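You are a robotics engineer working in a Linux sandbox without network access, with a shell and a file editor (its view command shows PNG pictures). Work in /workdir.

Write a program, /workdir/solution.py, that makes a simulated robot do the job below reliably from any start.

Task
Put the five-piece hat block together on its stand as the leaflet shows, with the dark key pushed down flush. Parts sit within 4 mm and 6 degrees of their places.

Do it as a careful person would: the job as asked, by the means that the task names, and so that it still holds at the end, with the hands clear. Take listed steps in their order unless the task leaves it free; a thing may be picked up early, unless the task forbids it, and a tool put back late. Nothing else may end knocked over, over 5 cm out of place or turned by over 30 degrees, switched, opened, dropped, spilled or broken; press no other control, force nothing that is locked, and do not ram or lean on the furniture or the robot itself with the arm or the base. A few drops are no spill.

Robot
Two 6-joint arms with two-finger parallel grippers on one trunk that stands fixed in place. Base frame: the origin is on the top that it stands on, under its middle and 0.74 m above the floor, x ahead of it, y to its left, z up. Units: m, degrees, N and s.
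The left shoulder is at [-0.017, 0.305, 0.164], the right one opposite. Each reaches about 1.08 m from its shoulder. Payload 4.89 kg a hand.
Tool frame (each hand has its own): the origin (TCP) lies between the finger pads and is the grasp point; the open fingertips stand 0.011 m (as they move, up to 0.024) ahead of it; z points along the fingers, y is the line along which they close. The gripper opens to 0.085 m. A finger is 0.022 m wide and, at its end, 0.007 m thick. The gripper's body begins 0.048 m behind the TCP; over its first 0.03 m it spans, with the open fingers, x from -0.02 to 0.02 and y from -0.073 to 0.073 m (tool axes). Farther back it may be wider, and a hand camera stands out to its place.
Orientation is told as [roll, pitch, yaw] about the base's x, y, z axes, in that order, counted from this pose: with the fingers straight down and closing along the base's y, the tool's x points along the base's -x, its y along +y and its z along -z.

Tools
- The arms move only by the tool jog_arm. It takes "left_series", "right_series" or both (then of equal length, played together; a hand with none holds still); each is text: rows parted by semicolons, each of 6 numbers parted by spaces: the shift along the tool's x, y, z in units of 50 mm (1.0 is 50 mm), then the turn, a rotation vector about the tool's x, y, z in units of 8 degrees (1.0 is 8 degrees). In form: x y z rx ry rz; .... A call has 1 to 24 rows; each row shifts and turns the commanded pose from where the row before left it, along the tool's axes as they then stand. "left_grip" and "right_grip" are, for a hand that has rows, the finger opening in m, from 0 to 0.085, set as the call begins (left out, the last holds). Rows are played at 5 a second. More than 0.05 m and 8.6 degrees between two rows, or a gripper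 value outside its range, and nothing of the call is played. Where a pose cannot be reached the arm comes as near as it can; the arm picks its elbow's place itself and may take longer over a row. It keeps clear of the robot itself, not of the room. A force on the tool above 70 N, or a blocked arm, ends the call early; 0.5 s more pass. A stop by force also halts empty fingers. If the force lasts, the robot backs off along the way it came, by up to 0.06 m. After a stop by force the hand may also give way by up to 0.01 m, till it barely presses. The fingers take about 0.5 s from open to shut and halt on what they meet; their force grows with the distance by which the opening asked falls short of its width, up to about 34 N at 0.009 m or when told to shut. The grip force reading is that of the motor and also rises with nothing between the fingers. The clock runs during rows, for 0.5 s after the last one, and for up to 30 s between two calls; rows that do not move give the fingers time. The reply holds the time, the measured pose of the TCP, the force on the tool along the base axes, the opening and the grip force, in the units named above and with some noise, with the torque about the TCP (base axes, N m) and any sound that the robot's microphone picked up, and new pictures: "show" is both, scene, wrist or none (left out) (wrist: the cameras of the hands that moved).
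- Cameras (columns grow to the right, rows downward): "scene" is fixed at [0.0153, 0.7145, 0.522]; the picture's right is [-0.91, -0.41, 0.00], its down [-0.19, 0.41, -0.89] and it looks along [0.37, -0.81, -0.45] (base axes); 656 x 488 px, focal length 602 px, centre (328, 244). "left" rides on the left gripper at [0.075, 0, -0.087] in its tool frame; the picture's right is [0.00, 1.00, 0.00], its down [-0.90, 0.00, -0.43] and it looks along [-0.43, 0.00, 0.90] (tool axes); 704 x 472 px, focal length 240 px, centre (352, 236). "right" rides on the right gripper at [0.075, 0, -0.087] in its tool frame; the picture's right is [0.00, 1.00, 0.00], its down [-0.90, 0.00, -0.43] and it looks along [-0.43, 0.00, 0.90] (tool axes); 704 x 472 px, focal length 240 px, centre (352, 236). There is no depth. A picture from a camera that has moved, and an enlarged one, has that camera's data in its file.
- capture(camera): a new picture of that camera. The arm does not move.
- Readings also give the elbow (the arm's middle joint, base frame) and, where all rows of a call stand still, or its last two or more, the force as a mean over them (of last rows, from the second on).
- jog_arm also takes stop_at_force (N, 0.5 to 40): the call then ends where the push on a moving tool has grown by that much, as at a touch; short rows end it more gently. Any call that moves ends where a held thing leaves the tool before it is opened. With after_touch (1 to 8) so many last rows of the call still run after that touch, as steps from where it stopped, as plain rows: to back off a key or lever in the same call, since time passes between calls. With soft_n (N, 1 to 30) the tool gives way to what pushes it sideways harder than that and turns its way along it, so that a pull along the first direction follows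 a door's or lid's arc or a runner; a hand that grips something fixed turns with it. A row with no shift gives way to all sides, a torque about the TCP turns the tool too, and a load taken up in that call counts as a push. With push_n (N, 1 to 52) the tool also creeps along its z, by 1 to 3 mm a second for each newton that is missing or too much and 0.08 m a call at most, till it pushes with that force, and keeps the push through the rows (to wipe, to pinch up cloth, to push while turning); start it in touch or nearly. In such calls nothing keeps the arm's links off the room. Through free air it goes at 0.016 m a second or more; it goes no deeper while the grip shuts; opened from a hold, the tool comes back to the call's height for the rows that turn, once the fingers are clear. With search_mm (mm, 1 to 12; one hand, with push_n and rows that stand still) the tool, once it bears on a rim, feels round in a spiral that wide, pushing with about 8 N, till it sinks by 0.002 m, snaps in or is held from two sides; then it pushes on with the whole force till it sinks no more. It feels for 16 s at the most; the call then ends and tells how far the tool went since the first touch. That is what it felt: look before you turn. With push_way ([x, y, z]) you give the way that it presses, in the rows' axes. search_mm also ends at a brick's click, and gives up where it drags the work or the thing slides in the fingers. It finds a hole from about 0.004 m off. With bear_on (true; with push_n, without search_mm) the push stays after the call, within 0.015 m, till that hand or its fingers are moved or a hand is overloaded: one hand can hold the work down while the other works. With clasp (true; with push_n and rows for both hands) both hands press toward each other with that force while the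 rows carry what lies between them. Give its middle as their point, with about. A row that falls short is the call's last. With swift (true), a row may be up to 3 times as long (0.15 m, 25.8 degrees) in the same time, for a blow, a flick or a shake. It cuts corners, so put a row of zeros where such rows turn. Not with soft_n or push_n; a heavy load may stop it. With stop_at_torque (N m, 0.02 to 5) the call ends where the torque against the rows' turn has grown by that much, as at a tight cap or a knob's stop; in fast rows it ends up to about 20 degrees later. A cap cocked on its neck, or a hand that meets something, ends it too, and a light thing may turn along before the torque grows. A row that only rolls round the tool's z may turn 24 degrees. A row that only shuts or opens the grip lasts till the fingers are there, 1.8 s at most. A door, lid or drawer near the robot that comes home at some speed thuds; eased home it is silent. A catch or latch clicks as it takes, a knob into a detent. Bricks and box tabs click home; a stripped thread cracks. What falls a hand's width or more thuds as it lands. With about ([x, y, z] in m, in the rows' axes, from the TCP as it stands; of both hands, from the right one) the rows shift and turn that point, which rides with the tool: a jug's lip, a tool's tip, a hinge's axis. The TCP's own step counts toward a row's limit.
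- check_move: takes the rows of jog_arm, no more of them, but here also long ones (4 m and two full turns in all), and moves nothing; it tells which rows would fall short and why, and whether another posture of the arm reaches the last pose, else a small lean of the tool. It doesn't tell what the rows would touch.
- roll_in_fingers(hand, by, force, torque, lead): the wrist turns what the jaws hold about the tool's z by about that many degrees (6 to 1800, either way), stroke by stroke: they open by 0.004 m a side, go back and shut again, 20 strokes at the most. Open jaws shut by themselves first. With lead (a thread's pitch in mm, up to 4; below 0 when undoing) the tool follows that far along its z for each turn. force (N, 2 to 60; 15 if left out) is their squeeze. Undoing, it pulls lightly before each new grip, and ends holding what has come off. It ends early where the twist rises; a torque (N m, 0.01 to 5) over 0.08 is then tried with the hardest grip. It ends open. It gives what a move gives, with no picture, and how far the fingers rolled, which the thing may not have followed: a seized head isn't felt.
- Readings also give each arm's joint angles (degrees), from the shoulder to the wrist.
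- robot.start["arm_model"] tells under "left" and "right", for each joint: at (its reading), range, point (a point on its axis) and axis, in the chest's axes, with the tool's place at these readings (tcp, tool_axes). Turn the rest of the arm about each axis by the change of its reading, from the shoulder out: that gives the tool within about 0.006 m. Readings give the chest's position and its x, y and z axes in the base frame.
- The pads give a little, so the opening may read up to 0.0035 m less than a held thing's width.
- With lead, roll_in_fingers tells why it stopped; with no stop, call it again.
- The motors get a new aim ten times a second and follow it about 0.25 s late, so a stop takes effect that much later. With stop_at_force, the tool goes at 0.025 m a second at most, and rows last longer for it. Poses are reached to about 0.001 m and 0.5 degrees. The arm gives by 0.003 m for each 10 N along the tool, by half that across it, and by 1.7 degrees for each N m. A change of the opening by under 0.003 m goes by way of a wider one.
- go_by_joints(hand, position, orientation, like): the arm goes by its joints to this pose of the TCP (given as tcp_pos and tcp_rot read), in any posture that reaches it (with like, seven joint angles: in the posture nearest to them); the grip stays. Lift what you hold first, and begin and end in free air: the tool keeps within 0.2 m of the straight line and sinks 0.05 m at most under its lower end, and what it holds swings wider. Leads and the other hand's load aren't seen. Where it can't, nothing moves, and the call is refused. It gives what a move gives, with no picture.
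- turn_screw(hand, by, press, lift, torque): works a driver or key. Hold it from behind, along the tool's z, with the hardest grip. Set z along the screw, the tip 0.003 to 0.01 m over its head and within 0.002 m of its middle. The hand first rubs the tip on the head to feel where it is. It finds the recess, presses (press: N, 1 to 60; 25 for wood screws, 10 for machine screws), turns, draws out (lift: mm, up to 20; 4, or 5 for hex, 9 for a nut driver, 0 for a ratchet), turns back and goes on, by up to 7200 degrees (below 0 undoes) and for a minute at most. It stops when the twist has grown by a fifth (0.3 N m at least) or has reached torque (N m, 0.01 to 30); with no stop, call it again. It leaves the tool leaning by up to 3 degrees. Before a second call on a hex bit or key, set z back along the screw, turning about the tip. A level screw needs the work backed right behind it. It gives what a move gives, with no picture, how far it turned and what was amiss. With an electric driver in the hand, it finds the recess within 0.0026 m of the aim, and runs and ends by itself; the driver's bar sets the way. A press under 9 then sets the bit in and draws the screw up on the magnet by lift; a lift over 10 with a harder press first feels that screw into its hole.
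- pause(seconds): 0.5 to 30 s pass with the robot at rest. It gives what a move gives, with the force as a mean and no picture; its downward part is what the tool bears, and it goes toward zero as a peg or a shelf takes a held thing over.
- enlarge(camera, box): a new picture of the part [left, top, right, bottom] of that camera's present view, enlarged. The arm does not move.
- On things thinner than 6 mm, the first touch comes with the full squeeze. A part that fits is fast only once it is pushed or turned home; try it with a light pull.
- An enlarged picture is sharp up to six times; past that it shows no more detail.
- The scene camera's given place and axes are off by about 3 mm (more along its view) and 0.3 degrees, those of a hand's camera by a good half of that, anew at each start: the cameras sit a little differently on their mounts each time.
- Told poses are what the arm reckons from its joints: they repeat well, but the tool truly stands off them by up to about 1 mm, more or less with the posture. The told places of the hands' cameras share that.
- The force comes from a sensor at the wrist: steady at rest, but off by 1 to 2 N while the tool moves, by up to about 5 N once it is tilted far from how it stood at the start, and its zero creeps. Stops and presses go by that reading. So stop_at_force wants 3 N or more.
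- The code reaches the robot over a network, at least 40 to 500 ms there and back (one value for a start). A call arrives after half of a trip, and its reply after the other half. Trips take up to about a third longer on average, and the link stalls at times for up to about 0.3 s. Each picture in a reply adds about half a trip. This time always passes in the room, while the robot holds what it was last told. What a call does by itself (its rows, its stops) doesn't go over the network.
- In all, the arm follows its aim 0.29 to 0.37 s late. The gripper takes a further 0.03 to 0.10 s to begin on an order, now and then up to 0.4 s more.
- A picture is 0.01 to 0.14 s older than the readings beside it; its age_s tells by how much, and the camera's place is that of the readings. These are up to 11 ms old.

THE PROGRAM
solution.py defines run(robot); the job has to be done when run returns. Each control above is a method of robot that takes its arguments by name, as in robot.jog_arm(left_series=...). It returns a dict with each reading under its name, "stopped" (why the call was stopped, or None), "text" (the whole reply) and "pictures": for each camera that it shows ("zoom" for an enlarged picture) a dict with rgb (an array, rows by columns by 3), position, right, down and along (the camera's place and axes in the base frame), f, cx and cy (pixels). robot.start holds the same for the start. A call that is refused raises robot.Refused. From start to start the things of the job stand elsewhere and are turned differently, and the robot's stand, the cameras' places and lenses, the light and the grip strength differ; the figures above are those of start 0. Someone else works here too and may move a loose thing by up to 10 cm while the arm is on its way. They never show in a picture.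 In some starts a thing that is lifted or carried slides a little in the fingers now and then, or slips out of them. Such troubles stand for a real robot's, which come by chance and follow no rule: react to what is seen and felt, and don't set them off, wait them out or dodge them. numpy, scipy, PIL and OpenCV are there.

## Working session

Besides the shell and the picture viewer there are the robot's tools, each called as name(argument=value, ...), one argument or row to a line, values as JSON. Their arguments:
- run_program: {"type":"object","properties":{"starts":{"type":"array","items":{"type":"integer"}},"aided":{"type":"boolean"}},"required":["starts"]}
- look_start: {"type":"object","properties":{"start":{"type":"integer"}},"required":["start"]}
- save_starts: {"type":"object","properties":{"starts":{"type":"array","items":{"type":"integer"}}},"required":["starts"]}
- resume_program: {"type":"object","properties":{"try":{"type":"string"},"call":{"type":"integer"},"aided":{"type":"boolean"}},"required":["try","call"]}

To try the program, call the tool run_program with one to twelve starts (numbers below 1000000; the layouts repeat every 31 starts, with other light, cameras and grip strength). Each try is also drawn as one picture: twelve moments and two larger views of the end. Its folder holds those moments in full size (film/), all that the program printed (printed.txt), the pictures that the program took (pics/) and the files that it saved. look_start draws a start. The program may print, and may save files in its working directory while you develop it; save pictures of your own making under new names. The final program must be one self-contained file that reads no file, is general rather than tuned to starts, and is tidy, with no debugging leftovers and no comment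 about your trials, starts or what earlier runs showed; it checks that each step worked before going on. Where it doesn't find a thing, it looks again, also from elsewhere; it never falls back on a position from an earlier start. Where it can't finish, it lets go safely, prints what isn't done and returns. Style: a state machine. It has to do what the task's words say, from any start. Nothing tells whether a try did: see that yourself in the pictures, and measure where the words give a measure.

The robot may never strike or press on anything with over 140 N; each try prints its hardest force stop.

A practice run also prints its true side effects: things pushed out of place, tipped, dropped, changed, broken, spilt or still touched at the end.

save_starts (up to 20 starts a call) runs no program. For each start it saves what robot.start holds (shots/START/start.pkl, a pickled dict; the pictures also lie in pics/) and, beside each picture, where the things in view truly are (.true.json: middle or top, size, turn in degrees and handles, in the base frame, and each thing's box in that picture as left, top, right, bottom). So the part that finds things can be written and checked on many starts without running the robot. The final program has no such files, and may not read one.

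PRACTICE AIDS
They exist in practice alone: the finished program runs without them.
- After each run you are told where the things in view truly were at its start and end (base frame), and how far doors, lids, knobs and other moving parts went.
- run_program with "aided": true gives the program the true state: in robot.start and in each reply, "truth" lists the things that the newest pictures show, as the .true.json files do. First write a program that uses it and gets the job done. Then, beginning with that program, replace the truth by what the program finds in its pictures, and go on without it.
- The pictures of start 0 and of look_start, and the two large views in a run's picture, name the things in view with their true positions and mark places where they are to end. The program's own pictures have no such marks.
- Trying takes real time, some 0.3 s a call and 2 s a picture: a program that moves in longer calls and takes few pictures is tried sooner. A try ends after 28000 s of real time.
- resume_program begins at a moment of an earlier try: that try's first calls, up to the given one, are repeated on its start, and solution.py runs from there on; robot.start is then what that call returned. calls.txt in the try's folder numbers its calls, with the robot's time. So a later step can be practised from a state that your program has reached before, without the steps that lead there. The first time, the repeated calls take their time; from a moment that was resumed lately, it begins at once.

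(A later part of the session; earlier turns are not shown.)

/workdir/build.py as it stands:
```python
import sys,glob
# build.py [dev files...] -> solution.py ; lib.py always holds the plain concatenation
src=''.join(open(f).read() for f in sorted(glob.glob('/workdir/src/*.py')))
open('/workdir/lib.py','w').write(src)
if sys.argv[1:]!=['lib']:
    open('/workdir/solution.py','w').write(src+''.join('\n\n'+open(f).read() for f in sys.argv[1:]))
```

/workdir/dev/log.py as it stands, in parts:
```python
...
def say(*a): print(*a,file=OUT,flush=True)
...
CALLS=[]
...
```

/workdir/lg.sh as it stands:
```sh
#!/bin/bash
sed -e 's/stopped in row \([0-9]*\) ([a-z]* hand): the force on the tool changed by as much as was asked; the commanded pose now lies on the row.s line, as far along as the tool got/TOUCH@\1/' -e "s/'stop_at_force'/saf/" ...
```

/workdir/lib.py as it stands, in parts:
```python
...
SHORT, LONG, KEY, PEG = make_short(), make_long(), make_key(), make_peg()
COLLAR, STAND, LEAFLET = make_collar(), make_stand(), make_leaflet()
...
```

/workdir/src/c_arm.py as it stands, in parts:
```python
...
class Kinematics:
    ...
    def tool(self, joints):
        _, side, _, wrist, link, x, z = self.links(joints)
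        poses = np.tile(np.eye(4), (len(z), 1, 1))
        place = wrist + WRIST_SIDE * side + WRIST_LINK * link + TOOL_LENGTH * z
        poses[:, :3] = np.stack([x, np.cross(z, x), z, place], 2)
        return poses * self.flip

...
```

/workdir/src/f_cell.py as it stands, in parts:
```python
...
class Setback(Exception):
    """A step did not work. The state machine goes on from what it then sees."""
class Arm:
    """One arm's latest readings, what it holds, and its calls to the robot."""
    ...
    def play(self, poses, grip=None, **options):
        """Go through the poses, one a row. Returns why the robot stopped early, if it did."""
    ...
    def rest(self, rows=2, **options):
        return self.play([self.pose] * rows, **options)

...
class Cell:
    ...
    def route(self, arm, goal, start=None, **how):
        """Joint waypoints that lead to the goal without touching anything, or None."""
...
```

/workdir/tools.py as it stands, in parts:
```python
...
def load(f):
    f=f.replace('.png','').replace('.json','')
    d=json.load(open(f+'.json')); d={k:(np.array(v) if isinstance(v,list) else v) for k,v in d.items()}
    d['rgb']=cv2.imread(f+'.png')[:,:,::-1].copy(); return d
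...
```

run_program(
  starts=[155,156,157,158,160,162,163,164,166,167,168,169],
)

```text
start 155: the program ran to its end; ended at 831 s after 440 calls; force stops 0; side effects: none; picture: runs/034_start155/film.png
truly, at the start (base frame, m): hat block stand middle [0.287, -0.042, 0.015], turned -90.0 degrees; oval block collar middle [0.3, 0.235, 0.02], turned -90.0 degrees; brass block peg middle [0.315, 0.099, 0.024], turned 69.0 degrees; long block piece middle [0.21, -0.47, 0.063], turned -150.0 degrees; short block piece middle [0.384, -0.403, 0.063], turned 32.0 degrees; long block piece middle [0.322, -0.25, 0.063], turned 83.0 degrees; short block piece middle [0.176, -0.26, 0.063], turned 34.0 degrees; dark block key middle [0.281, -0.34, 0.063], turned -97.0 degrees; hat block leaflet middle [0.552, -0.021, 0.133], turned -90.0 degrees; block piece board middle [0.281, -0.34, 0.004], turned -97.0 degrees; collar board middle [0.3, 0.235, 0.01], turned -90.0 degrees
truly, at the end (base frame, m): hat block stand middle [0.287, -0.042, 0.015], turned -90.0 degrees; oval block collar middle [0.287, -0.043, 0.036], turned -89.0 degrees; brass block peg middle [0.287, -0.043, 0.03], turned 58.0 degrees; long block piece middle [0.288, -0.095, 0.085], turned -89.0 degrees; short block piece middle [0.224, -0.043, 0.085], turned 90.0 degrees; long block piece middle [0.287, 0.009, 0.085], turned 91.0 degrees; short block piece middle [0.351, -0.042, 0.085], turned -90.0 degrees; dark block key middle [0.287, -0.042, 0.085], turned -90.0 degrees
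The hat block is together.

start 156: the program ran to its end; ended at 861 s after 428 calls; force stops 0; side effects: none; picture: runs/034_start156/film.png
truly, at the start (base frame, m): hat block stand middle [0.345, 0.06, 0.015], turned -90.0 degrees; oval block collar middle [0.289, 0.331, 0.02], turned -42.0 degrees; brass block peg middle [0.468, 0.203, 0.024], turned 151.0 degrees; long block piece middle [0.416, -0.331, 0.063], turned 5.0 degrees; short block piece middle [0.201, -0.32, 0.063], turned -53.0 degrees; long block piece middle [0.325, -0.137, 0.063], turned -105.0 degrees; short block piece middle [0.315, -0.298, 0.063], turned -27.0 degrees; dark block key middle [0.156, -0.062, 0.055], turned 153.0 degrees; hat block leaflet middle [0.6, 0.06, 0.133], turned -90.0 degrees; block piece board middle [0.323, -0.234, 0.004], turned -96.0 degrees; collar board middle [0.35, 0.335, 0.01], turned -90.0 degrees
truly, at the end (base frame, m): hat block stand middle [0.345, 0.06, 0.015], turned -90.0 degrees; oval block collar middle [0.345, 0.06, 0.036], turned -91.0 degrees; brass block peg middle [0.345, 0.06, 0.03], turned 150.0 degrees; long block piece middle [0.345, 0.112, 0.085], turned 90.0 degrees; short block piece middle [0.409, 0.06, 0.085], turned -90.0 degrees; long block piece middle [0.345, 0.009, 0.085], turned -90.0 degrees; short block piece middle [0.282, 0.06, 0.085], turned 90.0 degrees; dark block key middle [0.345, 0.06, 0.085], turned 90.0 degrees
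The hat block is together.

start 157: the program ran to its end; ended at 962 s after 502 calls; force stops 0; side effects: none; picture: runs/034_start157/film.png
truly, at the start (base frame, m): hat block stand middle [0.352, 0.064, 0.015], turned -92.0 degrees; oval block collar middle [0.36, 0.396, 0.02], turned -89.0 degrees; brass block peg middle [0.362, 0.219, 0.032], turned 166.0 degrees; long block piece middle [0.335, -0.336, 0.063], turned 88.0 degrees; short block piece middle [0.372, -0.253, 0.063], turned 104.0 degrees; long block piece middle [0.237, -0.144, 0.063], turned 90.0 degrees; short block piece middle [0.432, -0.113, 0.063], turned -2.0 degrees; hat block leaflet middle [0.6, 0.06, 0.133], turned -90.0 degrees; collar board middle [0.345, 0.336, 0.01], turned -91.0 degrees; block piece board middle [0.35, -0.235, 0.004], turned -90.0 degrees
truly, at the end (base frame, m): hat block stand middle [0.353, 0.064, 0.015], turned -92.0 degrees; oval block collar middle [0.352, 0.064, 0.036], turned -92.0 degrees; long block piece middle [0.35, 0.012, 0.085], turned -93.0 degrees; short block piece middle [0.289, 0.067, 0.085], turned 88.0 degrees; long block piece middle [0.354, 0.115, 0.085], turned 87.0 degrees; short block piece middle [0.416, 0.061, 0.085], turned -92.0 degrees; dark block key middle [0.353, 0.064, 0.085], turned 88.0 degrees
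The key is not where it was.
The hat block is together.

start 158: the program ran to its end; ended at 684 s after 416 calls; force stops 0; side effects: none; picture: runs/034_start158/film.png
truly, at the start (base frame, m): hat block stand middle [0.208, 0.06, 0.015], turned 94.0 degrees; oval block collar middle [0.35, 0.335, 0.02], turned -90.0 degrees; brass block peg middle [0.425, 0.175, 0.024], turned 53.0 degrees; long block piece middle [0.405, -0.406, 0.061], turned 52.0 degrees; short block piece middle [0.559, -0.245, 0.055], turned 61.0 degrees; long block piece middle [0.208, -0.299, 0.063], turned 143.0 degrees; short block piece middle [0.16, -0.16, 0.055], turned 88.0 degrees; dark block key middle [0.374, -0.153, 0.063], turned 19.0 degrees; hat block leaflet middle [0.6, 0.06, 0.133], turned -90.0 degrees; block piece board middle [0.35, -0.235, 0.004], turned -90.0 degrees; collar board middle [0.35, 0.335, 0.01], turned -90.0 degrees
truly, at the end (base frame, m): hat block stand middle [0.208, 0.06, 0.015], turned 94.0 degrees; oval block collar middle [0.208, 0.06, 0.036], turned -87.0 degrees; brass block peg middle [0.207, 0.06, 0.03], turned 48.0 degrees; long block piece middle [0.204, 0.112, 0.085], turned 94.0 degrees; short block piece middle [0.144, 0.056, 0.085], turned 94.0 degrees; long block piece middle [0.212, 0.009, 0.085], turned -87.0 degrees; short block piece middle [0.272, 0.064, 0.085], turned -87.0 degrees; dark block key middle [0.208, 0.061, 0.085], turned 93.0 degrees
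The hat block is together.

start 160: the program ran to its end; ended at 987 s after 595 calls; force stops 0; side effects: none; picture: runs/034_start160/film.png
truly, at the start (base frame, m): hat block stand middle [0.345, -0.002, 0.015], turned -86.0 degrees; oval block collar middle [0.307, 0.327, 0.02], turned 41.0 degrees; brass block peg middle [0.474, 0.149, 0.024], turned 62.0 degrees; long block piece middle [0.373, -0.448, 0.061], turned -12.0 degrees; short block piece middle [0.465, -0.399, 0.063], turned -172.0 degrees; long block piece middle [0.4, -0.262, 0.063], turned -101.0 degrees; short block piece middle [0.14, -0.194, 0.055], turned -18.0 degrees; dark block key middle [0.217, -0.321, 0.063], turned 37.0 degrees; hat block leaflet middle [0.6, 0.01, 0.133], turned -90.0 degrees; block piece board middle [0.35, -0.285, 0.004], turned -90.0 degrees; collar board middle [0.35, 0.285, 0.01], turned -90.0 degrees
truly, at the end (base frame, m): hat block stand middle [0.345, -0.002, 0.015], turned -86.0 degrees; oval block collar middle [0.345, -0.002, 0.036], turned -87.0 degrees; brass block peg middle [0.345, -0.002, 0.03], turned 24.0 degrees; long block piece middle [0.342, 0.049, 0.085], turned 94.0 degrees; short block piece middle [0.409, 0.001, 0.085], turned -86.0 degrees; long block piece middle [0.348, -0.053, 0.085], turned -86.0 degrees; short block piece middle [0.282, -0.006, 0.085], turned 94.0 degrees; dark block key middle [0.345, -0.003, 0.085], turned 94.0 degrees
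Setback: the left arm was stopped on its way: stopped in row 13 (left hand): the held thing left the tool; the commanded pose is now the measured one
The collar is not where it was.
Setback: the right arm was stopped on its way: stopped in row 12 (right hand): the held thing left the tool; the commanded pose is now the measured one
The long piece is not where it was.
Setback: the right arm was stopped on its way: stopped in row 17 (right hand): the held thing left the tool; the commanded pose is now the measured one
The key is not where it was.
The hat block is together.

start 162: the program ran to its end; ended at 1019 s after 514 calls; force stops 0; side effects: none; picture: runs/034_start162/film.png
truly, at the start (base frame, m): hat block stand middle [0.352, 0.053, 0.015], turned -91.0 degrees; oval block collar middle [0.35, 0.335, 0.02], turned -90.0 degrees; brass block peg middle [0.342, 0.197, 0.024], turned 128.0 degrees; long block piece middle [0.474, -0.25, 0.063], turned 75.0 degrees; short block piece middle [0.339, -0.233, 0.063], turned -152.0 degrees; long block piece middle [0.38, -0.14, 0.063], turned 90.0 degrees; short block piece middle [0.23, -0.151, 0.063], turned -93.0 degrees; dark block key middle [0.23, -0.243, 0.04], turned -55.0 degrees; hat block leaflet middle [0.6, 0.06, 0.133], turned -90.0 degrees; block piece board middle [0.35, -0.235, 0.004], turned -90.0 degrees; collar board middle [0.35, 0.335, 0.01], turned -90.0 degrees
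truly, at the end (base frame, m): hat block stand middle [0.352, 0.054, 0.015], turned -91.0 degrees; oval block collar middle [0.351, 0.054, 0.036], turned -89.0 degrees; brass block peg middle [0.351, 0.053, 0.03], turned 127.0 degrees; long block piece middle [0.351, 0.002, 0.085], turned -90.0 degrees; short block piece middle [0.288, 0.054, 0.085], turned 89.0 degrees; long block piece middle [0.352, 0.105, 0.085], turned 89.0 degrees; short block piece middle [0.415, 0.053, 0.085], turned -91.0 degrees; dark block key middle [0.352, 0.053, 0.085], turned -91.0 degrees
Setback: the right arm was stopped on its way: stopped in row 8 (right hand): the held thing left the tool; the commanded pose is now the measured one
The long piece is not where it was.
The hat block is together.

start 163: the program ran to its end; ended at 755 s after 442 calls; force stops 0; side effects: none; picture: runs/034_start163/film.png
truly, at the start (base frame, m): hat block stand middle [0.339, -0.002, 0.015], turned -90.0 degrees; oval block collar middle [0.302, 0.319, 0.02], turned 156.0 degrees; brass block peg middle [0.406, 0.141, 0.024], turned 53.0 degrees; long block piece middle [0.328, -0.48, 0.059], turned -62.0 degrees; short block piece middle [0.544, -0.322, 0.022], turned -81.0 degrees; long block piece middle [0.198, -0.18, 0.063], turned -103.0 degrees; short block piece middle [0.153, -0.28, 0.059], turned 62.0 degrees; dark block key middle [0.286, -0.301, 0.063], turned 40.0 degrees; hat block leaflet middle [0.6, 0.01, 0.133], turned -90.0 degrees; block piece board middle [0.326, -0.305, 0.004], turned -92.0 degrees; collar board middle [0.343, 0.294, 0.01], turned -87.0 degrees
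truly, at the end (base frame, m): hat block stand middle [0.339, -0.002, 0.015], turned -90.0 degrees; oval block collar middle [0.339, -0.002, 0.036], turned 89.0 degrees; brass block peg middle [0.34, -0.002, 0.03], turned 33.0 degrees; long block piece middle [0.34, 0.05, 0.085], turned 89.0 degrees; short block piece middle [0.402, -0.003, 0.085], turned -91.0 degrees; long block piece middle [0.34, -0.054, 0.085], turned -90.0 degrees; short block piece middle [0.276, -0.002, 0.085], turned 90.0 degrees; dark block key middle [0.34, -0.001, 0.085], turned 89.0 degrees
The hat block is together.

start 164: the program ran to its end; ended at 947 s after 506 calls; force stops 0; side effects: none; picture: runs/034_start164/film.png
truly, at the start (base frame, m): hat block stand middle [0.356, 0.044, 0.015], turned -90.0 degrees; oval block collar middle [0.345, 0.336, 0.02], turned -93.0 degrees; brass block peg middle [0.303, 0.189, 0.008], turned -3.0 degrees; long block piece middle [0.326, -0.406, 0.06], turned -31.0 degrees; short block piece middle [0.575, -0.268, 0.055], turned -101.0 degrees; long block piece middle [0.38, -0.14, 0.063], turned 90.0 degrees; short block piece middle [0.148, -0.087, 0.055], turned -120.0 degrees; dark block key middle [0.384, -0.247, 0.063], turned -91.0 degrees; hat block leaflet middle [0.61, 0.047, 0.133], turned -90.0 degrees; block piece board middle [0.35, -0.235, 0.004], turned -90.0 degrees; collar board middle [0.345, 0.336, 0.01], turned -93.0 degrees
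truly, at the end (base frame, m): hat block stand middle [0.356, 0.044, 0.015], turned -90.0 degrees; oval block collar middle [0.355, 0.044, 0.036], turned -90.0 degrees; brass block peg middle [0.356, 0.044, 0.03], turned 4.0 degrees; long block piece middle [0.355, -0.007, 0.085], turned -90.0 degrees; short block piece middle [0.419, 0.044, 0.085], turned -90.0 degrees; long block piece middle [0.356, 0.096, 0.085], turned 90.0 degrees; short block piece middle [0.293, 0.045, 0.085], turned 90.0 degrees; dark block key middle [0.356, 0.045, 0.085], turned -90.0 degrees
Setback: the long piece slipped out
The long piece is not where it was.
The hat block is together.

start 166: the program ran to its end; ended at 1154 s after 632 calls; force stops 0; side effects: none; picture: runs/034_start166/film.png
truly, at the start (base frame, m): hat block stand middle [0.345, 0.06, 0.015], turned -90.0 degrees; oval block collar middle [0.35, 0.335, 0.02], turned -90.0 degrees; brass block peg middle [0.275, 0.202, 0.024], turned -126.0 degrees; long block piece middle [0.324, -0.341, 0.063], turned 54.0 degrees; short block piece middle [0.466, -0.213, 0.063], turned -24.0 degrees; long block piece middle [0.354, -0.128, 0.063], turned 93.0 degrees; short block piece middle [0.196, -0.217, 0.063], turned -150.0 degrees; dark block key middle [0.142, -0.116, 0.058], turned 32.0 degrees; hat block leaflet middle [0.607, 0.076, 0.133], turned -91.0 degrees; collar board middle [0.35, 0.335, 0.01], turned -90.0 degrees; block piece board middle [0.329, -0.224, 0.004], turned -87.0 degrees
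truly, at the end (base frame, m): hat block stand middle [0.345, 0.06, 0.015], turned -90.0 degrees; oval block collar middle [0.345, 0.06, 0.036], turned -91.0 degrees; brass block peg middle [0.346, 0.06, 0.03], turned -138.0 degrees; long block piece middle [0.346, 0.009, 0.085], turned -90.0 degrees; short block piece middle [0.282, 0.06, 0.085], turned 90.0 degrees; long block piece middle [0.345, 0.112, 0.085], turned 90.0 degrees; short block piece middle [0.409, 0.061, 0.085], turned -89.0 degrees; dark block key middle [0.346, 0.06, 0.085], turned 90.0 degrees
Setback: the collar did not come up
The collar is not where it was.
Setback: the left arm was stopped on its way: stopped in row 12 (left hand): the held thing left the tool; the commanded pose is now the measured one
The collar is not where it was.
Setback: the right arm was stopped on its way: stopped in row 7 (right hand): the held thing left the tool; the commanded pose is now the measured one
The short piece is not where it was.
The hat block is together.

start 167: the program ran to its end; ended at 776 s after 421 calls; force stops 0; side effects: none; picture: runs/034_start167/film.png
truly, at the start (base frame, m): hat block stand middle [0.327, 0.051, 0.015], turned -90.0 degrees; oval block collar middle [0.35, 0.335, 0.02], turned -90.0 degrees; brass block peg middle [0.317, 0.201, 0.024], turned -127.0 degrees; long block piece middle [0.341, -0.395, 0.062], turned 38.0 degrees; short block piece middle [0.144, -0.152, 0.055], turned -130.0 degrees; long block piece middle [0.384, -0.139, 0.063], turned 90.0 degrees; short block piece middle [0.457, -0.232, 0.063], turned 52.0 degrees; dark block key middle [0.173, -0.273, 0.055], turned 65.0 degrees; hat block leaflet middle [0.61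, 0.038, 0.133], turned -90.0 degrees; block piece board middle [0.359, -0.233, 0.004], turned -90.0 degrees; collar board middle [0.35, 0.335, 0.01], turned -90.0 degrees
truly, at the end (base frame, m): hat block stand middle [0.327, 0.051, 0.015], turned -90.0 degrees; oval block collar middle [0.327, 0.051, 0.036], turned -92.0 degrees; long block piece middle [0.328, -0.001, 0.085], turned -90.0 degrees; short block piece middle [0.39, 0.051, 0.085], turned -89.0 degrees; long block piece middle [0.326, 0.103, 0.085], turned 90.0 degrees; short block piece middle [0.264, 0.051, 0.085], turned 90.0 degrees; dark block key middle [0.327, 0.052, 0.085], turned 90.0 degrees
The hat block is together.

start 168: the program ran to its end; ended at 1263 s after 739 calls; force stops 0; side effects: none; picture: runs/034_start168/film.png
truly, at the start (base frame, m): hat block stand middle [0.279, 0.006, 0.015], turned -95.0 degrees; oval block collar middle [0.276, 0.278, 0.02], turned -96.0 degrees; brass block peg middle [0.276, 0.278, 0.032], turned -96.0 degrees; long block piece middle [0.373, -0.449, 0.061], turned 55.0 degrees; short block piece middle [0.391, -0.223, 0.063], turned -126.0 degrees; long block piece middle [0.297, -0.253, 0.063], turned -7.0 degrees; short block piece middle [0.21, -0.352, 0.063], turned 162.0 degrees; dark block key middle [0.093, -0.13, 0.027], turned -147.0 degrees; hat block leaflet middle [0.559, -0.017, 0.133], turned -89.0 degrees
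truly, at the end (base frame, m): hat block stand middle [0.279, 0.006, 0.015], turned -95.0 degrees; oval block collar middle [0.279, 0.006, 0.036], turned -94.0 degrees; brass block peg middle [0.279, 0.005, 0.03], turned -111.0 degrees; long block piece middle [0.275, -0.046, 0.085], turned -94.0 degrees; short block piece middle [0.343, 0.001, 0.085], turned -95.0 degrees; long block piece middle [0.283, 0.057, 0.085], turned 86.0 degrees; short block piece middle [0.216, 0.011, 0.085], turned 85.0 degrees; dark block key middle [0.279, 0.006, 0.085], turned 86.0 degrees
The short piece is not quite in its place.
Setback: the right arm was stopped on its way: stopped in row 8 (right hand): the held thing left the tool; the commanded pose is now the measured one
The long piece is not where it was.
Setback: the key did not come up
The key is not where it was.
The hat block is together.

start 169: the program ran to its end; ended at 793 s after 470 calls; force stops 0; side effects: none; picture: runs/034_start169/film.png
truly, at the start (base frame, m): hat block stand middle [0.301, 0.099, 0.015], turned -91.0 degrees; oval block collar middle [0.29, 0.392, 0.02], turned -91.0 degrees; brass block peg middle [0.35, 0.249, 0.024], turned -120.0 degrees; long block piece middle [0.398, -0.367, 0.058], turned -78.0 degrees; short block piece middle [0.511, -0.203, 0.022], turned -89.0 degrees; long block piece middle [0.202, -0.076, 0.063], turned -99.0 degrees; short block piece middle [0.041, -0.175, 0.055], turned 4.0 degrees; dark block key middle [0.273, -0.409, 0.027], turned -75.0 degrees; hat block leaflet middle [0.551, 0.103, 0.133], turned -90.0 degrees; block piece board middle [0.3, -0.185, 0.004], turned -90.0 degrees; collar board middle [0.29, 0.392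, 0.01], turned -91.0 degrees
truly, at the end (base frame, m): hat block stand middle [0.301, 0.099, 0.015], turned -91.0 degrees; oval block collar middle [0.3, 0.099, 0.036], turned -93.0 degrees; brass block peg middle [0.301, 0.099, 0.03], turned -155.0 degrees; long block piece middle [0.302, 0.15, 0.085], turned 89.0 degrees; short block piece middle [0.364, 0.097, 0.085], turned -91.0 degrees; long block piece middle [0.3, 0.048, 0.085], turned -92.0 degrees; short block piece middle [0.237, 0.101, 0.085], turned 88.0 degrees; dark block key middle [0.301, 0.099, 0.085], turned -91.0 degrees
The short piece is not where it was.
The hat block is together.
```

```bash
cd /workdir; ./lg.sh 034_start168 | grep -B42 -A40 "not quite" | grep -v "at call" | cut -c1-190; for s in 168 166; do ./lg.sh 034_start$s | grep -B6 -A1 "did not come up" | cut -c1-250; done; grep -h mounts runs/034_*/log.txt
```

```text
== prepare real 653s cpu 58s
 fit#28 [40, 41]
 short q0.87/0.72 (229.7 -292.2 8.4|-0.1 -0.1 -108.2) d [ 1.1 1.2 -0.2] [ 0.4 -0.3 -0.2]
 fit#29 [40, 41]
 short q0.87/0.72 (230.0 -292.0 8.0|-0.0 -0.0 -108.2) d [0.3 0.2 0. ] [-0. 0. -0.]
 confirm#30 [] sta0.44/2.6 lon0.63/3.8 pie0.76/4.9 col0.39/3.4 sho0.78/5.8 key0.53/9.2 peg0.36/3.1
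 plan right short piece 1 ('seat', '(213.4 -342.5 101.4|180.0 -20.0 -108.2)', '(279.4 6.1 30.1|-0.1 -0.1 175.7)', 'cost 4.2', 0.069) 0.1s
== approach real 683s cpu 59s
 play right 3 {} grip 0.069 -> None tcp [ 264.2 -325.3 165.8] miss [ 0. 0. -0.1] F [-2.4 0. -0.4] w 0.0691
 fit#31 [43]
 short q0.85/0.19 (230.0 -292.1 8.5|-0.0 0.1 -108.3) d [-0.2 -0.1 0.4] [ 0.1 -0. -0.2]
== take real 695s cpu 59s
 play right 12 {saf: 6} -> None tcp [ 212.7 -342.7 102.6] miss [-0.5 0. 0.8] F [ 0.5 -1.1 0.5] w 0.0691
 play right 1 {} grip 0.047 -> None tcp [ 212.5 -342.9 102.3] miss [0. 0. 0.] F [ 0.6 -1.3 0. ] w 0.0473
 play right 3 {} grip 0.000 -> None tcp [ 212.5 -342.8 102.3] miss [0. 0.1 0. ] F [ 0.5 -1.1 0.1] w 0.0432
== carry real 711s cpu 59s
== put real 730s cpu 59s
 fit#32 [44]
 short q0.70/0.15 (281.6 4.3 78.5|0.7 -1.8 175.3) d [-0.3 0. -0.1] [-0.9 1.7 -0.5]
 stand q0.80/1.38 (278.7 6.1 0.1|0.1 0.1 -4.5) d [-0.7 -0. 0. ] [ 0. -0. -0.2]
 play right 5 {saf: 6} -> None tcp [229.8 10.1 150.8] miss [0. 0.3 0.3] F [-1.5 -0.5 -1.4] w 0.0432
 fit#33 [45]
 short q0.68/0.15 (281.5 5.6 54.5|0.1 -1.7 175.3) d [-0.6 0. 0.1] [ 0.1 1.4 -0. ]
 stand q0.77/1.41 (279.5 6.1 0.1|0.1 0.1 -4.6) d [0.8 0. 0. ] [ 0. -0. -0.1]
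 play right 1 {saf: 8} -> None tcp [230.8 10.2 150.3] miss [ 0.7 0.2 -0.3] F [-1.5 -0.5 -1.4] w 0.0432
 play right 6 {saf: 8} -> None tcp [229.4 10. 127.9] miss [ 0.3 -0.1 0.3] F [-1.7 -0.4 -1.4] w 0.0432
 play right 2 {saf: 8} -> None tcp [224.7 10.3 127.8] miss [-0.1 -0.1 0.2] F [-1.6 -0.3 -1.4] w 0.0432
 play right 6 {saf: 6, 'soft_n': 4} -> TOUCH@4 tcp [225.4 10. 126.2] miss [0. 0.1 9.4] F [-1.3 -0.5 0.4] w 0.0432
== release real 764s cpu 60s
 play right 3 {} grip 0.055 -> None tcp [225.4 10. 126.2] miss [0. 0. 0.] F [-1.5 -0.5 -0.1] w 0.0556
== check real 768s cpu 60s
 play right 3 {} grip 0.085 -> None tcp [246. 7. 192.7] miss [-0.1 0. -0.1] F [-1.3 -0.5 -0.7] w 0.085
 fit#34 [46, 47]
 stand q0.63/4.75 (279.6 6.3 0.2|0.1 0.1 -4.5) d [0.1 0.2 0. ] [-0. 0. 0.1]
 fit#35 [46, 47]
 stand q0.76/1.69 (279.3 6.0 0.1|0.1 0.1 -4.5) d [-0.3 -0.3 -0. ] [0. 0. 0.]
 peg q0.45/0.13 (278.7 5.2 5.8|0.0 -0.1 -154.8) d [-0.5 -0.6 0.1] [ 0. -0. -0.1]
 collar q0.66/1.56 (279.4 6.4 23.8|-0.1 -0.0 -4.3) d [-0.3 -0.4 0.1] [-0.3 -0.1 0.2]
 short q0.71/0.76 (279.9 4.7 30.0|-0.0 -0.2 -4.0) d [-0.3 -0.2 0.2] [-0. -0.1 0.3]
 short q0.78/0.76 (282.7 6.8 29.9|-0.1 -0.3 175.4) d [ 3.3 0.9 -0.2] [ 0.1 -0. 0.3]
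!! The short piece is not quite in its place.
 confirm#36 [] sta0.64/6.7 lon0.63/2.2 pie0.61/3.3 col0.68/8.6 col0.50/6.8 sho0.65/5.2 sho0.62/6.3 key0.66/11.2
== choose real 790s cpu 61s
 plan right short piece 1 ('seat', '(225.5 11.2 124.5|179.9 -0.3 175.4)', '(279.4 6.0 30.1|-0.1 -0.1 175.5)', 'cost 0.3', 0.069) 0.1s
== prepare real 790s cpu 61s
 fit#37 [49, 50]
 short q0.77/0.56 (282.3 7.2 29.7|-0.1 -0.4 175.4) d [-0.3 0.4 -0.1] [ 0. 0. -0.]
 stand q0.67/1.89 (279.2 6.4 0.1|0.1 0.1 -4.3) d [-0.1 0.4 0. ] [-0. -0. 0.2]
 confirm#38 [] sta0.52/7.0 lon0.76/5.9 pie0.51/4.0 col0.79/5.8 col0.47/7.5 sho0.51/4.1 sho0.61/5.2
 plan right short piece 1 ('seat', '(225.1 11.6 124.4|179.9 -0.4 175.4)', '(279.2 6.3 30.1|-0.1 -0.1 175.7)', 'cost 0.1', 0.069) 0.1s
== approach real 809s cpu 62s
 play right 3 {} grip 0.069 -> None tcp [213.2 80.7 167.7] miss [ 0. -0.1 0. ] F [ 2.3 -1.1 1.1] w 0.0691
 fit#39 [52]
 short q0.77/0.22 (281.2 7.2 29.5|0.0 -0.9 175.3) d [-0.6 0.2 0.4] [-0.1 0.6 -0.1]
== take real 819s cpu 62s
 play right 12 {saf: 6} -> None tcp [225.1 11.6 124.7] miss [ 0.2 -0.2 0. ] F [-0.5 -0.2 0.2] w 0.0691
 play right 1 {} grip 0.047 -> None tcp [225.1 11.9 124.5] miss [-0.1 -0.2 0. ] F [-0.3 -0.1 -0.1] w 0.0473
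 play right 3 {} grip 0.000 -> None tcp [225.1 11.9 124.6] miss [0. 0. 0.1] F [-0.4 -0.5 -0.1] w 0.0432
== carry real 827s cpu 62s
== put real 830s cpu 63s
 fit#40 [53]
 short q0.69/0.18 (284.7 4.9 81.2|0.5 1.0 175.8) d [ 0. 0.1 -0.6] [-0.2 -1. -0. ]
 stand q0.72/1.58 (278.5 5.8 0.1|0.1 0.1 -4.6) d [-0.7 -0.5 0. ] [-0. -0. -0.3]
 play right 4 {saf: 6} -> None tcp [226.5 10.6 150.3] miss [-0.2 0.8 -0.6] F [-0.3 -0.7 -0.7] w 0.0432
 fit#41 [54]
 short q0.71/0.19 (283.4 6.9 55.9|-0.3 -0.2 175.7) d [0. 0. 0.3] [0. 0.1 0. ]
 stand q0.73/1.56 (278.4 6.2 0.2|0.1 0.1 -4.5) d [-0.1 0.3 0. ] [-0. -0. 0.1]
 play right 1 {saf: 8} -> None tcp [226.9 9.2 150.3] miss [ 0.4 -0.8 -0.4] F [-0.9 -0.6 -1.3] w 0.0432
 play right 6 {saf: 8} -> None tcp [225.6 10.2 127.5] miss [ 0.1 0.1 -0.2] F [ 0.1 -0.1 -1.1] w 0.0432
 play right 2 {saf: 8} -> None tcp [221.4 10.4 127.6] miss [ 0.2 -0. -0.1] F [-0.2 -0.4 -1.2] w 0.0432
 play right 6 {saf: 6, 'soft_n': 4} -> TOUCH@5 tcp [221.3 10.3 124.8] miss [-0.2 0.2 7.9] F [-0.2 -0.9 0.9] w 0.0432
== release real 861s cpu 64s
 play right 3 {} grip 0.055 -> None tcp [221.3 10.2 124.7] miss [ 0. -0.1 -0.1] F [ 0.1 -0.6 0.1] w 0.0556
== check real 864s cpu 64s
 play right 3 {} grip 0.085 -> None tcp [222.8 9.1 194.5] miss [ 0. 0. -0.1] F [-0.3 -0.8 -0.2] w 0.085
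 fit#42 [55, 56]
 stand q0.75/4.47 (279.6 5.8 0.2|0.1 0.1 -4.6) d [ 1.2 -0.4 0. ] [-0. 0. -0.1]
 fit#43 [55, 56]
== take real 1299s cpu 84s
 play right 12 {saf: 6} -> None tcp [ 71.9 -111.3 38. ] miss [0.2 0.2 0.7] F [-0.2 -0.6 -0.5] w 0.085
 play right 1 {} grip 0.067 -> None tcp [ 71.3 -112.2 36.5] miss [0. 0. 0.] F [ 0.1 -0.8 -0.7] w 0.0672
 play right 3 {} grip 0.000 -> None tcp [ 71.2 -112.3 36.6] miss [-0.1 -0.1 0.1] F [ 0.3 -0.6 -0.4] w 0.0632
 play right 4 {} -> stopped in row 4 (right hand): the held thing left the tool; the commanded pose is now the measured one tcp [ 71.4 -110.7 82.5] miss [0. 0.6 0.2] F [-0.1 -0.6 -0.8] w 0.0
 call 547 joints [ 62.5 -17.2 145.9 128.6 90.3 -77.2]
!! Setback: the key did not come up
 at call 547
== take real 467s cpu 56s
 play left 12 {saf: 6} -> None tcp [400.3 260.7 40. ] miss [0.4 0.4 0.5] F [-0.1 0. 0.3] w 0.0375
 play left 1 {} grip 0.016 -> None tcp [400.4 260.9 40.2] miss [ 0.1 -0.1 0. ] F [-0.4 0. 0.2] w 0.0155
 play left 3 {} grip 0.000 -> None tcp [400.4 260.9 40.2] miss [0. 0. 0.] F [0.3 0.1 0.1] w 0.0127
 play left 4 {} -> stopped in row 4 (left hand): the held thing left the tool; the commanded pose is now the measured one tcp [400.6 261.6 83.6] miss [ 0.1 -0. -0.8] F [-0.2 -0.2 0.1] w 0.0
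 call 123 joints [ 4.3 -5.6 137.4 132. 90.4 30.3]
!! Setback: the collar did not come up
 at call 123
  mounts [ 0.1 -0.4  1.4 -0.  -0.2  0. ] [ 0.1 -0.1 -1.2  0.1 -0.1  0. ]
  mounts [ 2.7  0.5 -2.1  0.2  0.  -0.1] [ 0.3  0.8 -2.3  0.3  0.3 -0. ]
  mounts [-0.5  1.9 -0.  -0.   0.  -0.2] [-0.8  0.8 -1.8 -0.   0.1 -0.2]
  mounts [-1.5  1.2  0.7  0.2  0.2  0.1] [ 0.9 -0.7 -5.8  0.   0.1 -0. ]
  mounts [-1.2 -0.   1.4  0.2  0.3  0. ] [ 0.7  1.3 -3.3  0.1 -0.2  0.1]
  mounts [-0.3  2.   1.9  0.   0.1 -0.1] [ 0.6  0.2 -0.7  0.2  0.   0.2]
  mounts [ 0.7 -0.6 -0.2 -0.  -0.2  0. ] [ 1.3  0.2  3.1  0.2 -0.2  0.1]
  mounts [-0.1 -0.6 -0.2  0.1 -0.1  0. ] [ 0.5  2.  -1.3  0.   0.1  0.1]
  mounts [-0.8 -2.8  1.1  0.2 -0.  -0.1] [-1.1  1.2  2.   0.2 -0.  -0. ]
  mounts [-0.9 -1.7  1.7  0.1  0.   0. ] [-1.8  0.6  0.9  0.  -0.   0.1]
  mounts [-1.4  1.5  0.1  0.3  0.1 -0. ] [ 0.3  0.2 -0.8 -0.1 -0.1 -0.2]
  mounts [-0.7 -0.8  1.2  0.2  0.1  0.2] [ 1.5  1.   1.2  0.1 -0.  -0. ]
```

```bash
cd /workdir && for s in 157 169; do ./lg.sh 034_start$s | grep -B12 -A5 "is not where" | grep -vE "at call|play" | cut -c1-190; echo; done
```

```text
 plan right key 1 None 0.0s
 plan left key 1 ('seat', '(122.0 142.2 94.4|180.0 0.0 122.9)', '(352.4 64.6 30.1|0.0 0.1 -2.0)', 'cost 1.3', 0.085) 0.1s
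 plan left key 30 ('spot', '(99.2 63.5 43.8|-178.6 20.0 84.5)', '(122.0 142.2 0.0|0.0 0.0 32.9)', 'cost 12.9', 0.08) 0.6s
== prepare real 1032s cpu 64s
 fit#51 [63, 64, 65]
 key q0.78/2.05 (91.0 -24.2 32.4|51.0 89.9 135.1) d [1.1 0. 0.2] [ 0. -1.2 0. ]
 confirm#52 [] key0.65/12.3
 plan left key 1 ('spot', '(97.4 37.6 44.1|-179.9 19.9 84.2)', '(122.0 142.2 0.0|0.0 0.0 32.9)', 'cost 12.8', 0.08) 0.2s
== approach real 1077s cpu 65s
 fit#53 [67]
 key q0.03/0.47 (88.6 -25.6 32.5|64.0 89.8 145.9) d [-0.3 -1.6 0.1] [-0. 0. -2.2]
!! The key is not where it was.
== find real 1089s cpu 65s
 search key 4 (108.0 43.3 32.2|87.8 88.6 171.5) [114. 98. 32.] m0.51 1.1s
== choose real 1116s cpu 67s
 plan left key 1 None 0.0s

== choose real 604s cpu 53s
 plan right short piece 1 ('seat', '(542.8 -207.7 26.8|-179.7 -60.2 169.3)', '(300.4 98.1 30.2|0.0 0.1 -1.3)', 'cost 10.6', 0.085) 0.1s
== prepare real 604s cpu 53s
 fit#28 [36, 37, 38]
 short q0.82/1.39 (467.9 -132.0 20.6|-89.7 -0.7 -100.3) d [ 0.5 -0.5 0.3] [-0.6 -0.3 0.1]
 confirm#29 [] sta0.60/3.2 pie0.80/3.3 col0.47/2.2 sho0.80/7.0
 plan right short piece 1 ('seat', '(543.3 -208.1 27.3|-178.7 -59.7 168.6)', '(300.4 98.1 30.2|0.0 0.1 -1.3)', 'cost 10.7', 0.085) 0.1s
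== approach real 646s cpu 54s
 fit#30 [40]
 short q0.07/0.41 (467.1 -136.4 20.7|-89.8 -0.6 -99.2) d [ 0.5 -3.6 0.1] [0.1 0. 1. ]
!! The short piece is not where it was.
== find real 665s cpu 54s
 search short piece 4 (498.6 -206.1 20.8|-90.1 -1.3 -97.4) [ 545. -276. 22.] m0.59 1.1s
== choose real 700s cpu 56s
 plan right short piece 1 ('seat', '(577.9 -278.2 27.6|-177.5 -60.1 170.4)', '(300.4 98.1 30.2|0.0 0.1 -1.3)', 'cost 10.7', 0.085) 0.1s
```

```bash
cd /workdir && cp -r src src_034 && cat > dev/drop.py <<'EOF'
# ---- dev: let parts fall on the way, to exercise the recovery
import zlib
_DR={}
_travel=Arm.travel
def _dtravel(self,route):
    if 'rng' not in _DR:
        _DR['rng']=np.random.default_rng(zlib.crc32(self.robot.start['pictures']['left']['rgb'].tobytes())); _DR['n']=0; _DR['done']=set()
    rng=_DR['rng']
    if not self.load or _DR['n']>=3 or id(self.load) in _DR['done'] or rng.random()>{PEG:.3,COLLAR:.3,SHORT:.4,LONG:.55,KEY:.7}[self.load.shape]:
        if self.load: _DR['done'].add(id(self.load))
        return _travel(self,route)
    _DR['n']+=1; _DR['done'].add(id(self.load))
    L=np.r_[0,np.cumsum([np.abs(b-a).max() for a,b in zip(route,route[1:])])]; s=rng.uniform(.1,.97)*L[-1]
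    k=np.searchsorted(L,s)-1; at=route[k]+(route[k+1]-route[k])*(s-L[k])/(L[k+1]-L[k])
    _travel(self,[*route[:k+1],at])
    say('!! DROP',self.load.shape.name,(self.load.centre*1000).round(),'lowest %.0f'%(self.load.lowest*1000),'call',len(CALLS)-1)
    d=route[k+1]-at; d*=min(1,4/np.abs(d).max())
    self.play(list(self.model.tool([at+d*f for f in (.33,.66,1)])),grip=self.width+0.02)
    self.rest(3,grip=0)
    raise Setback('injected drop')
Arm.travel=_dtravel
EOF
python3 build.py dev/log.py dev/drop.py
```

```text
(no output)
```

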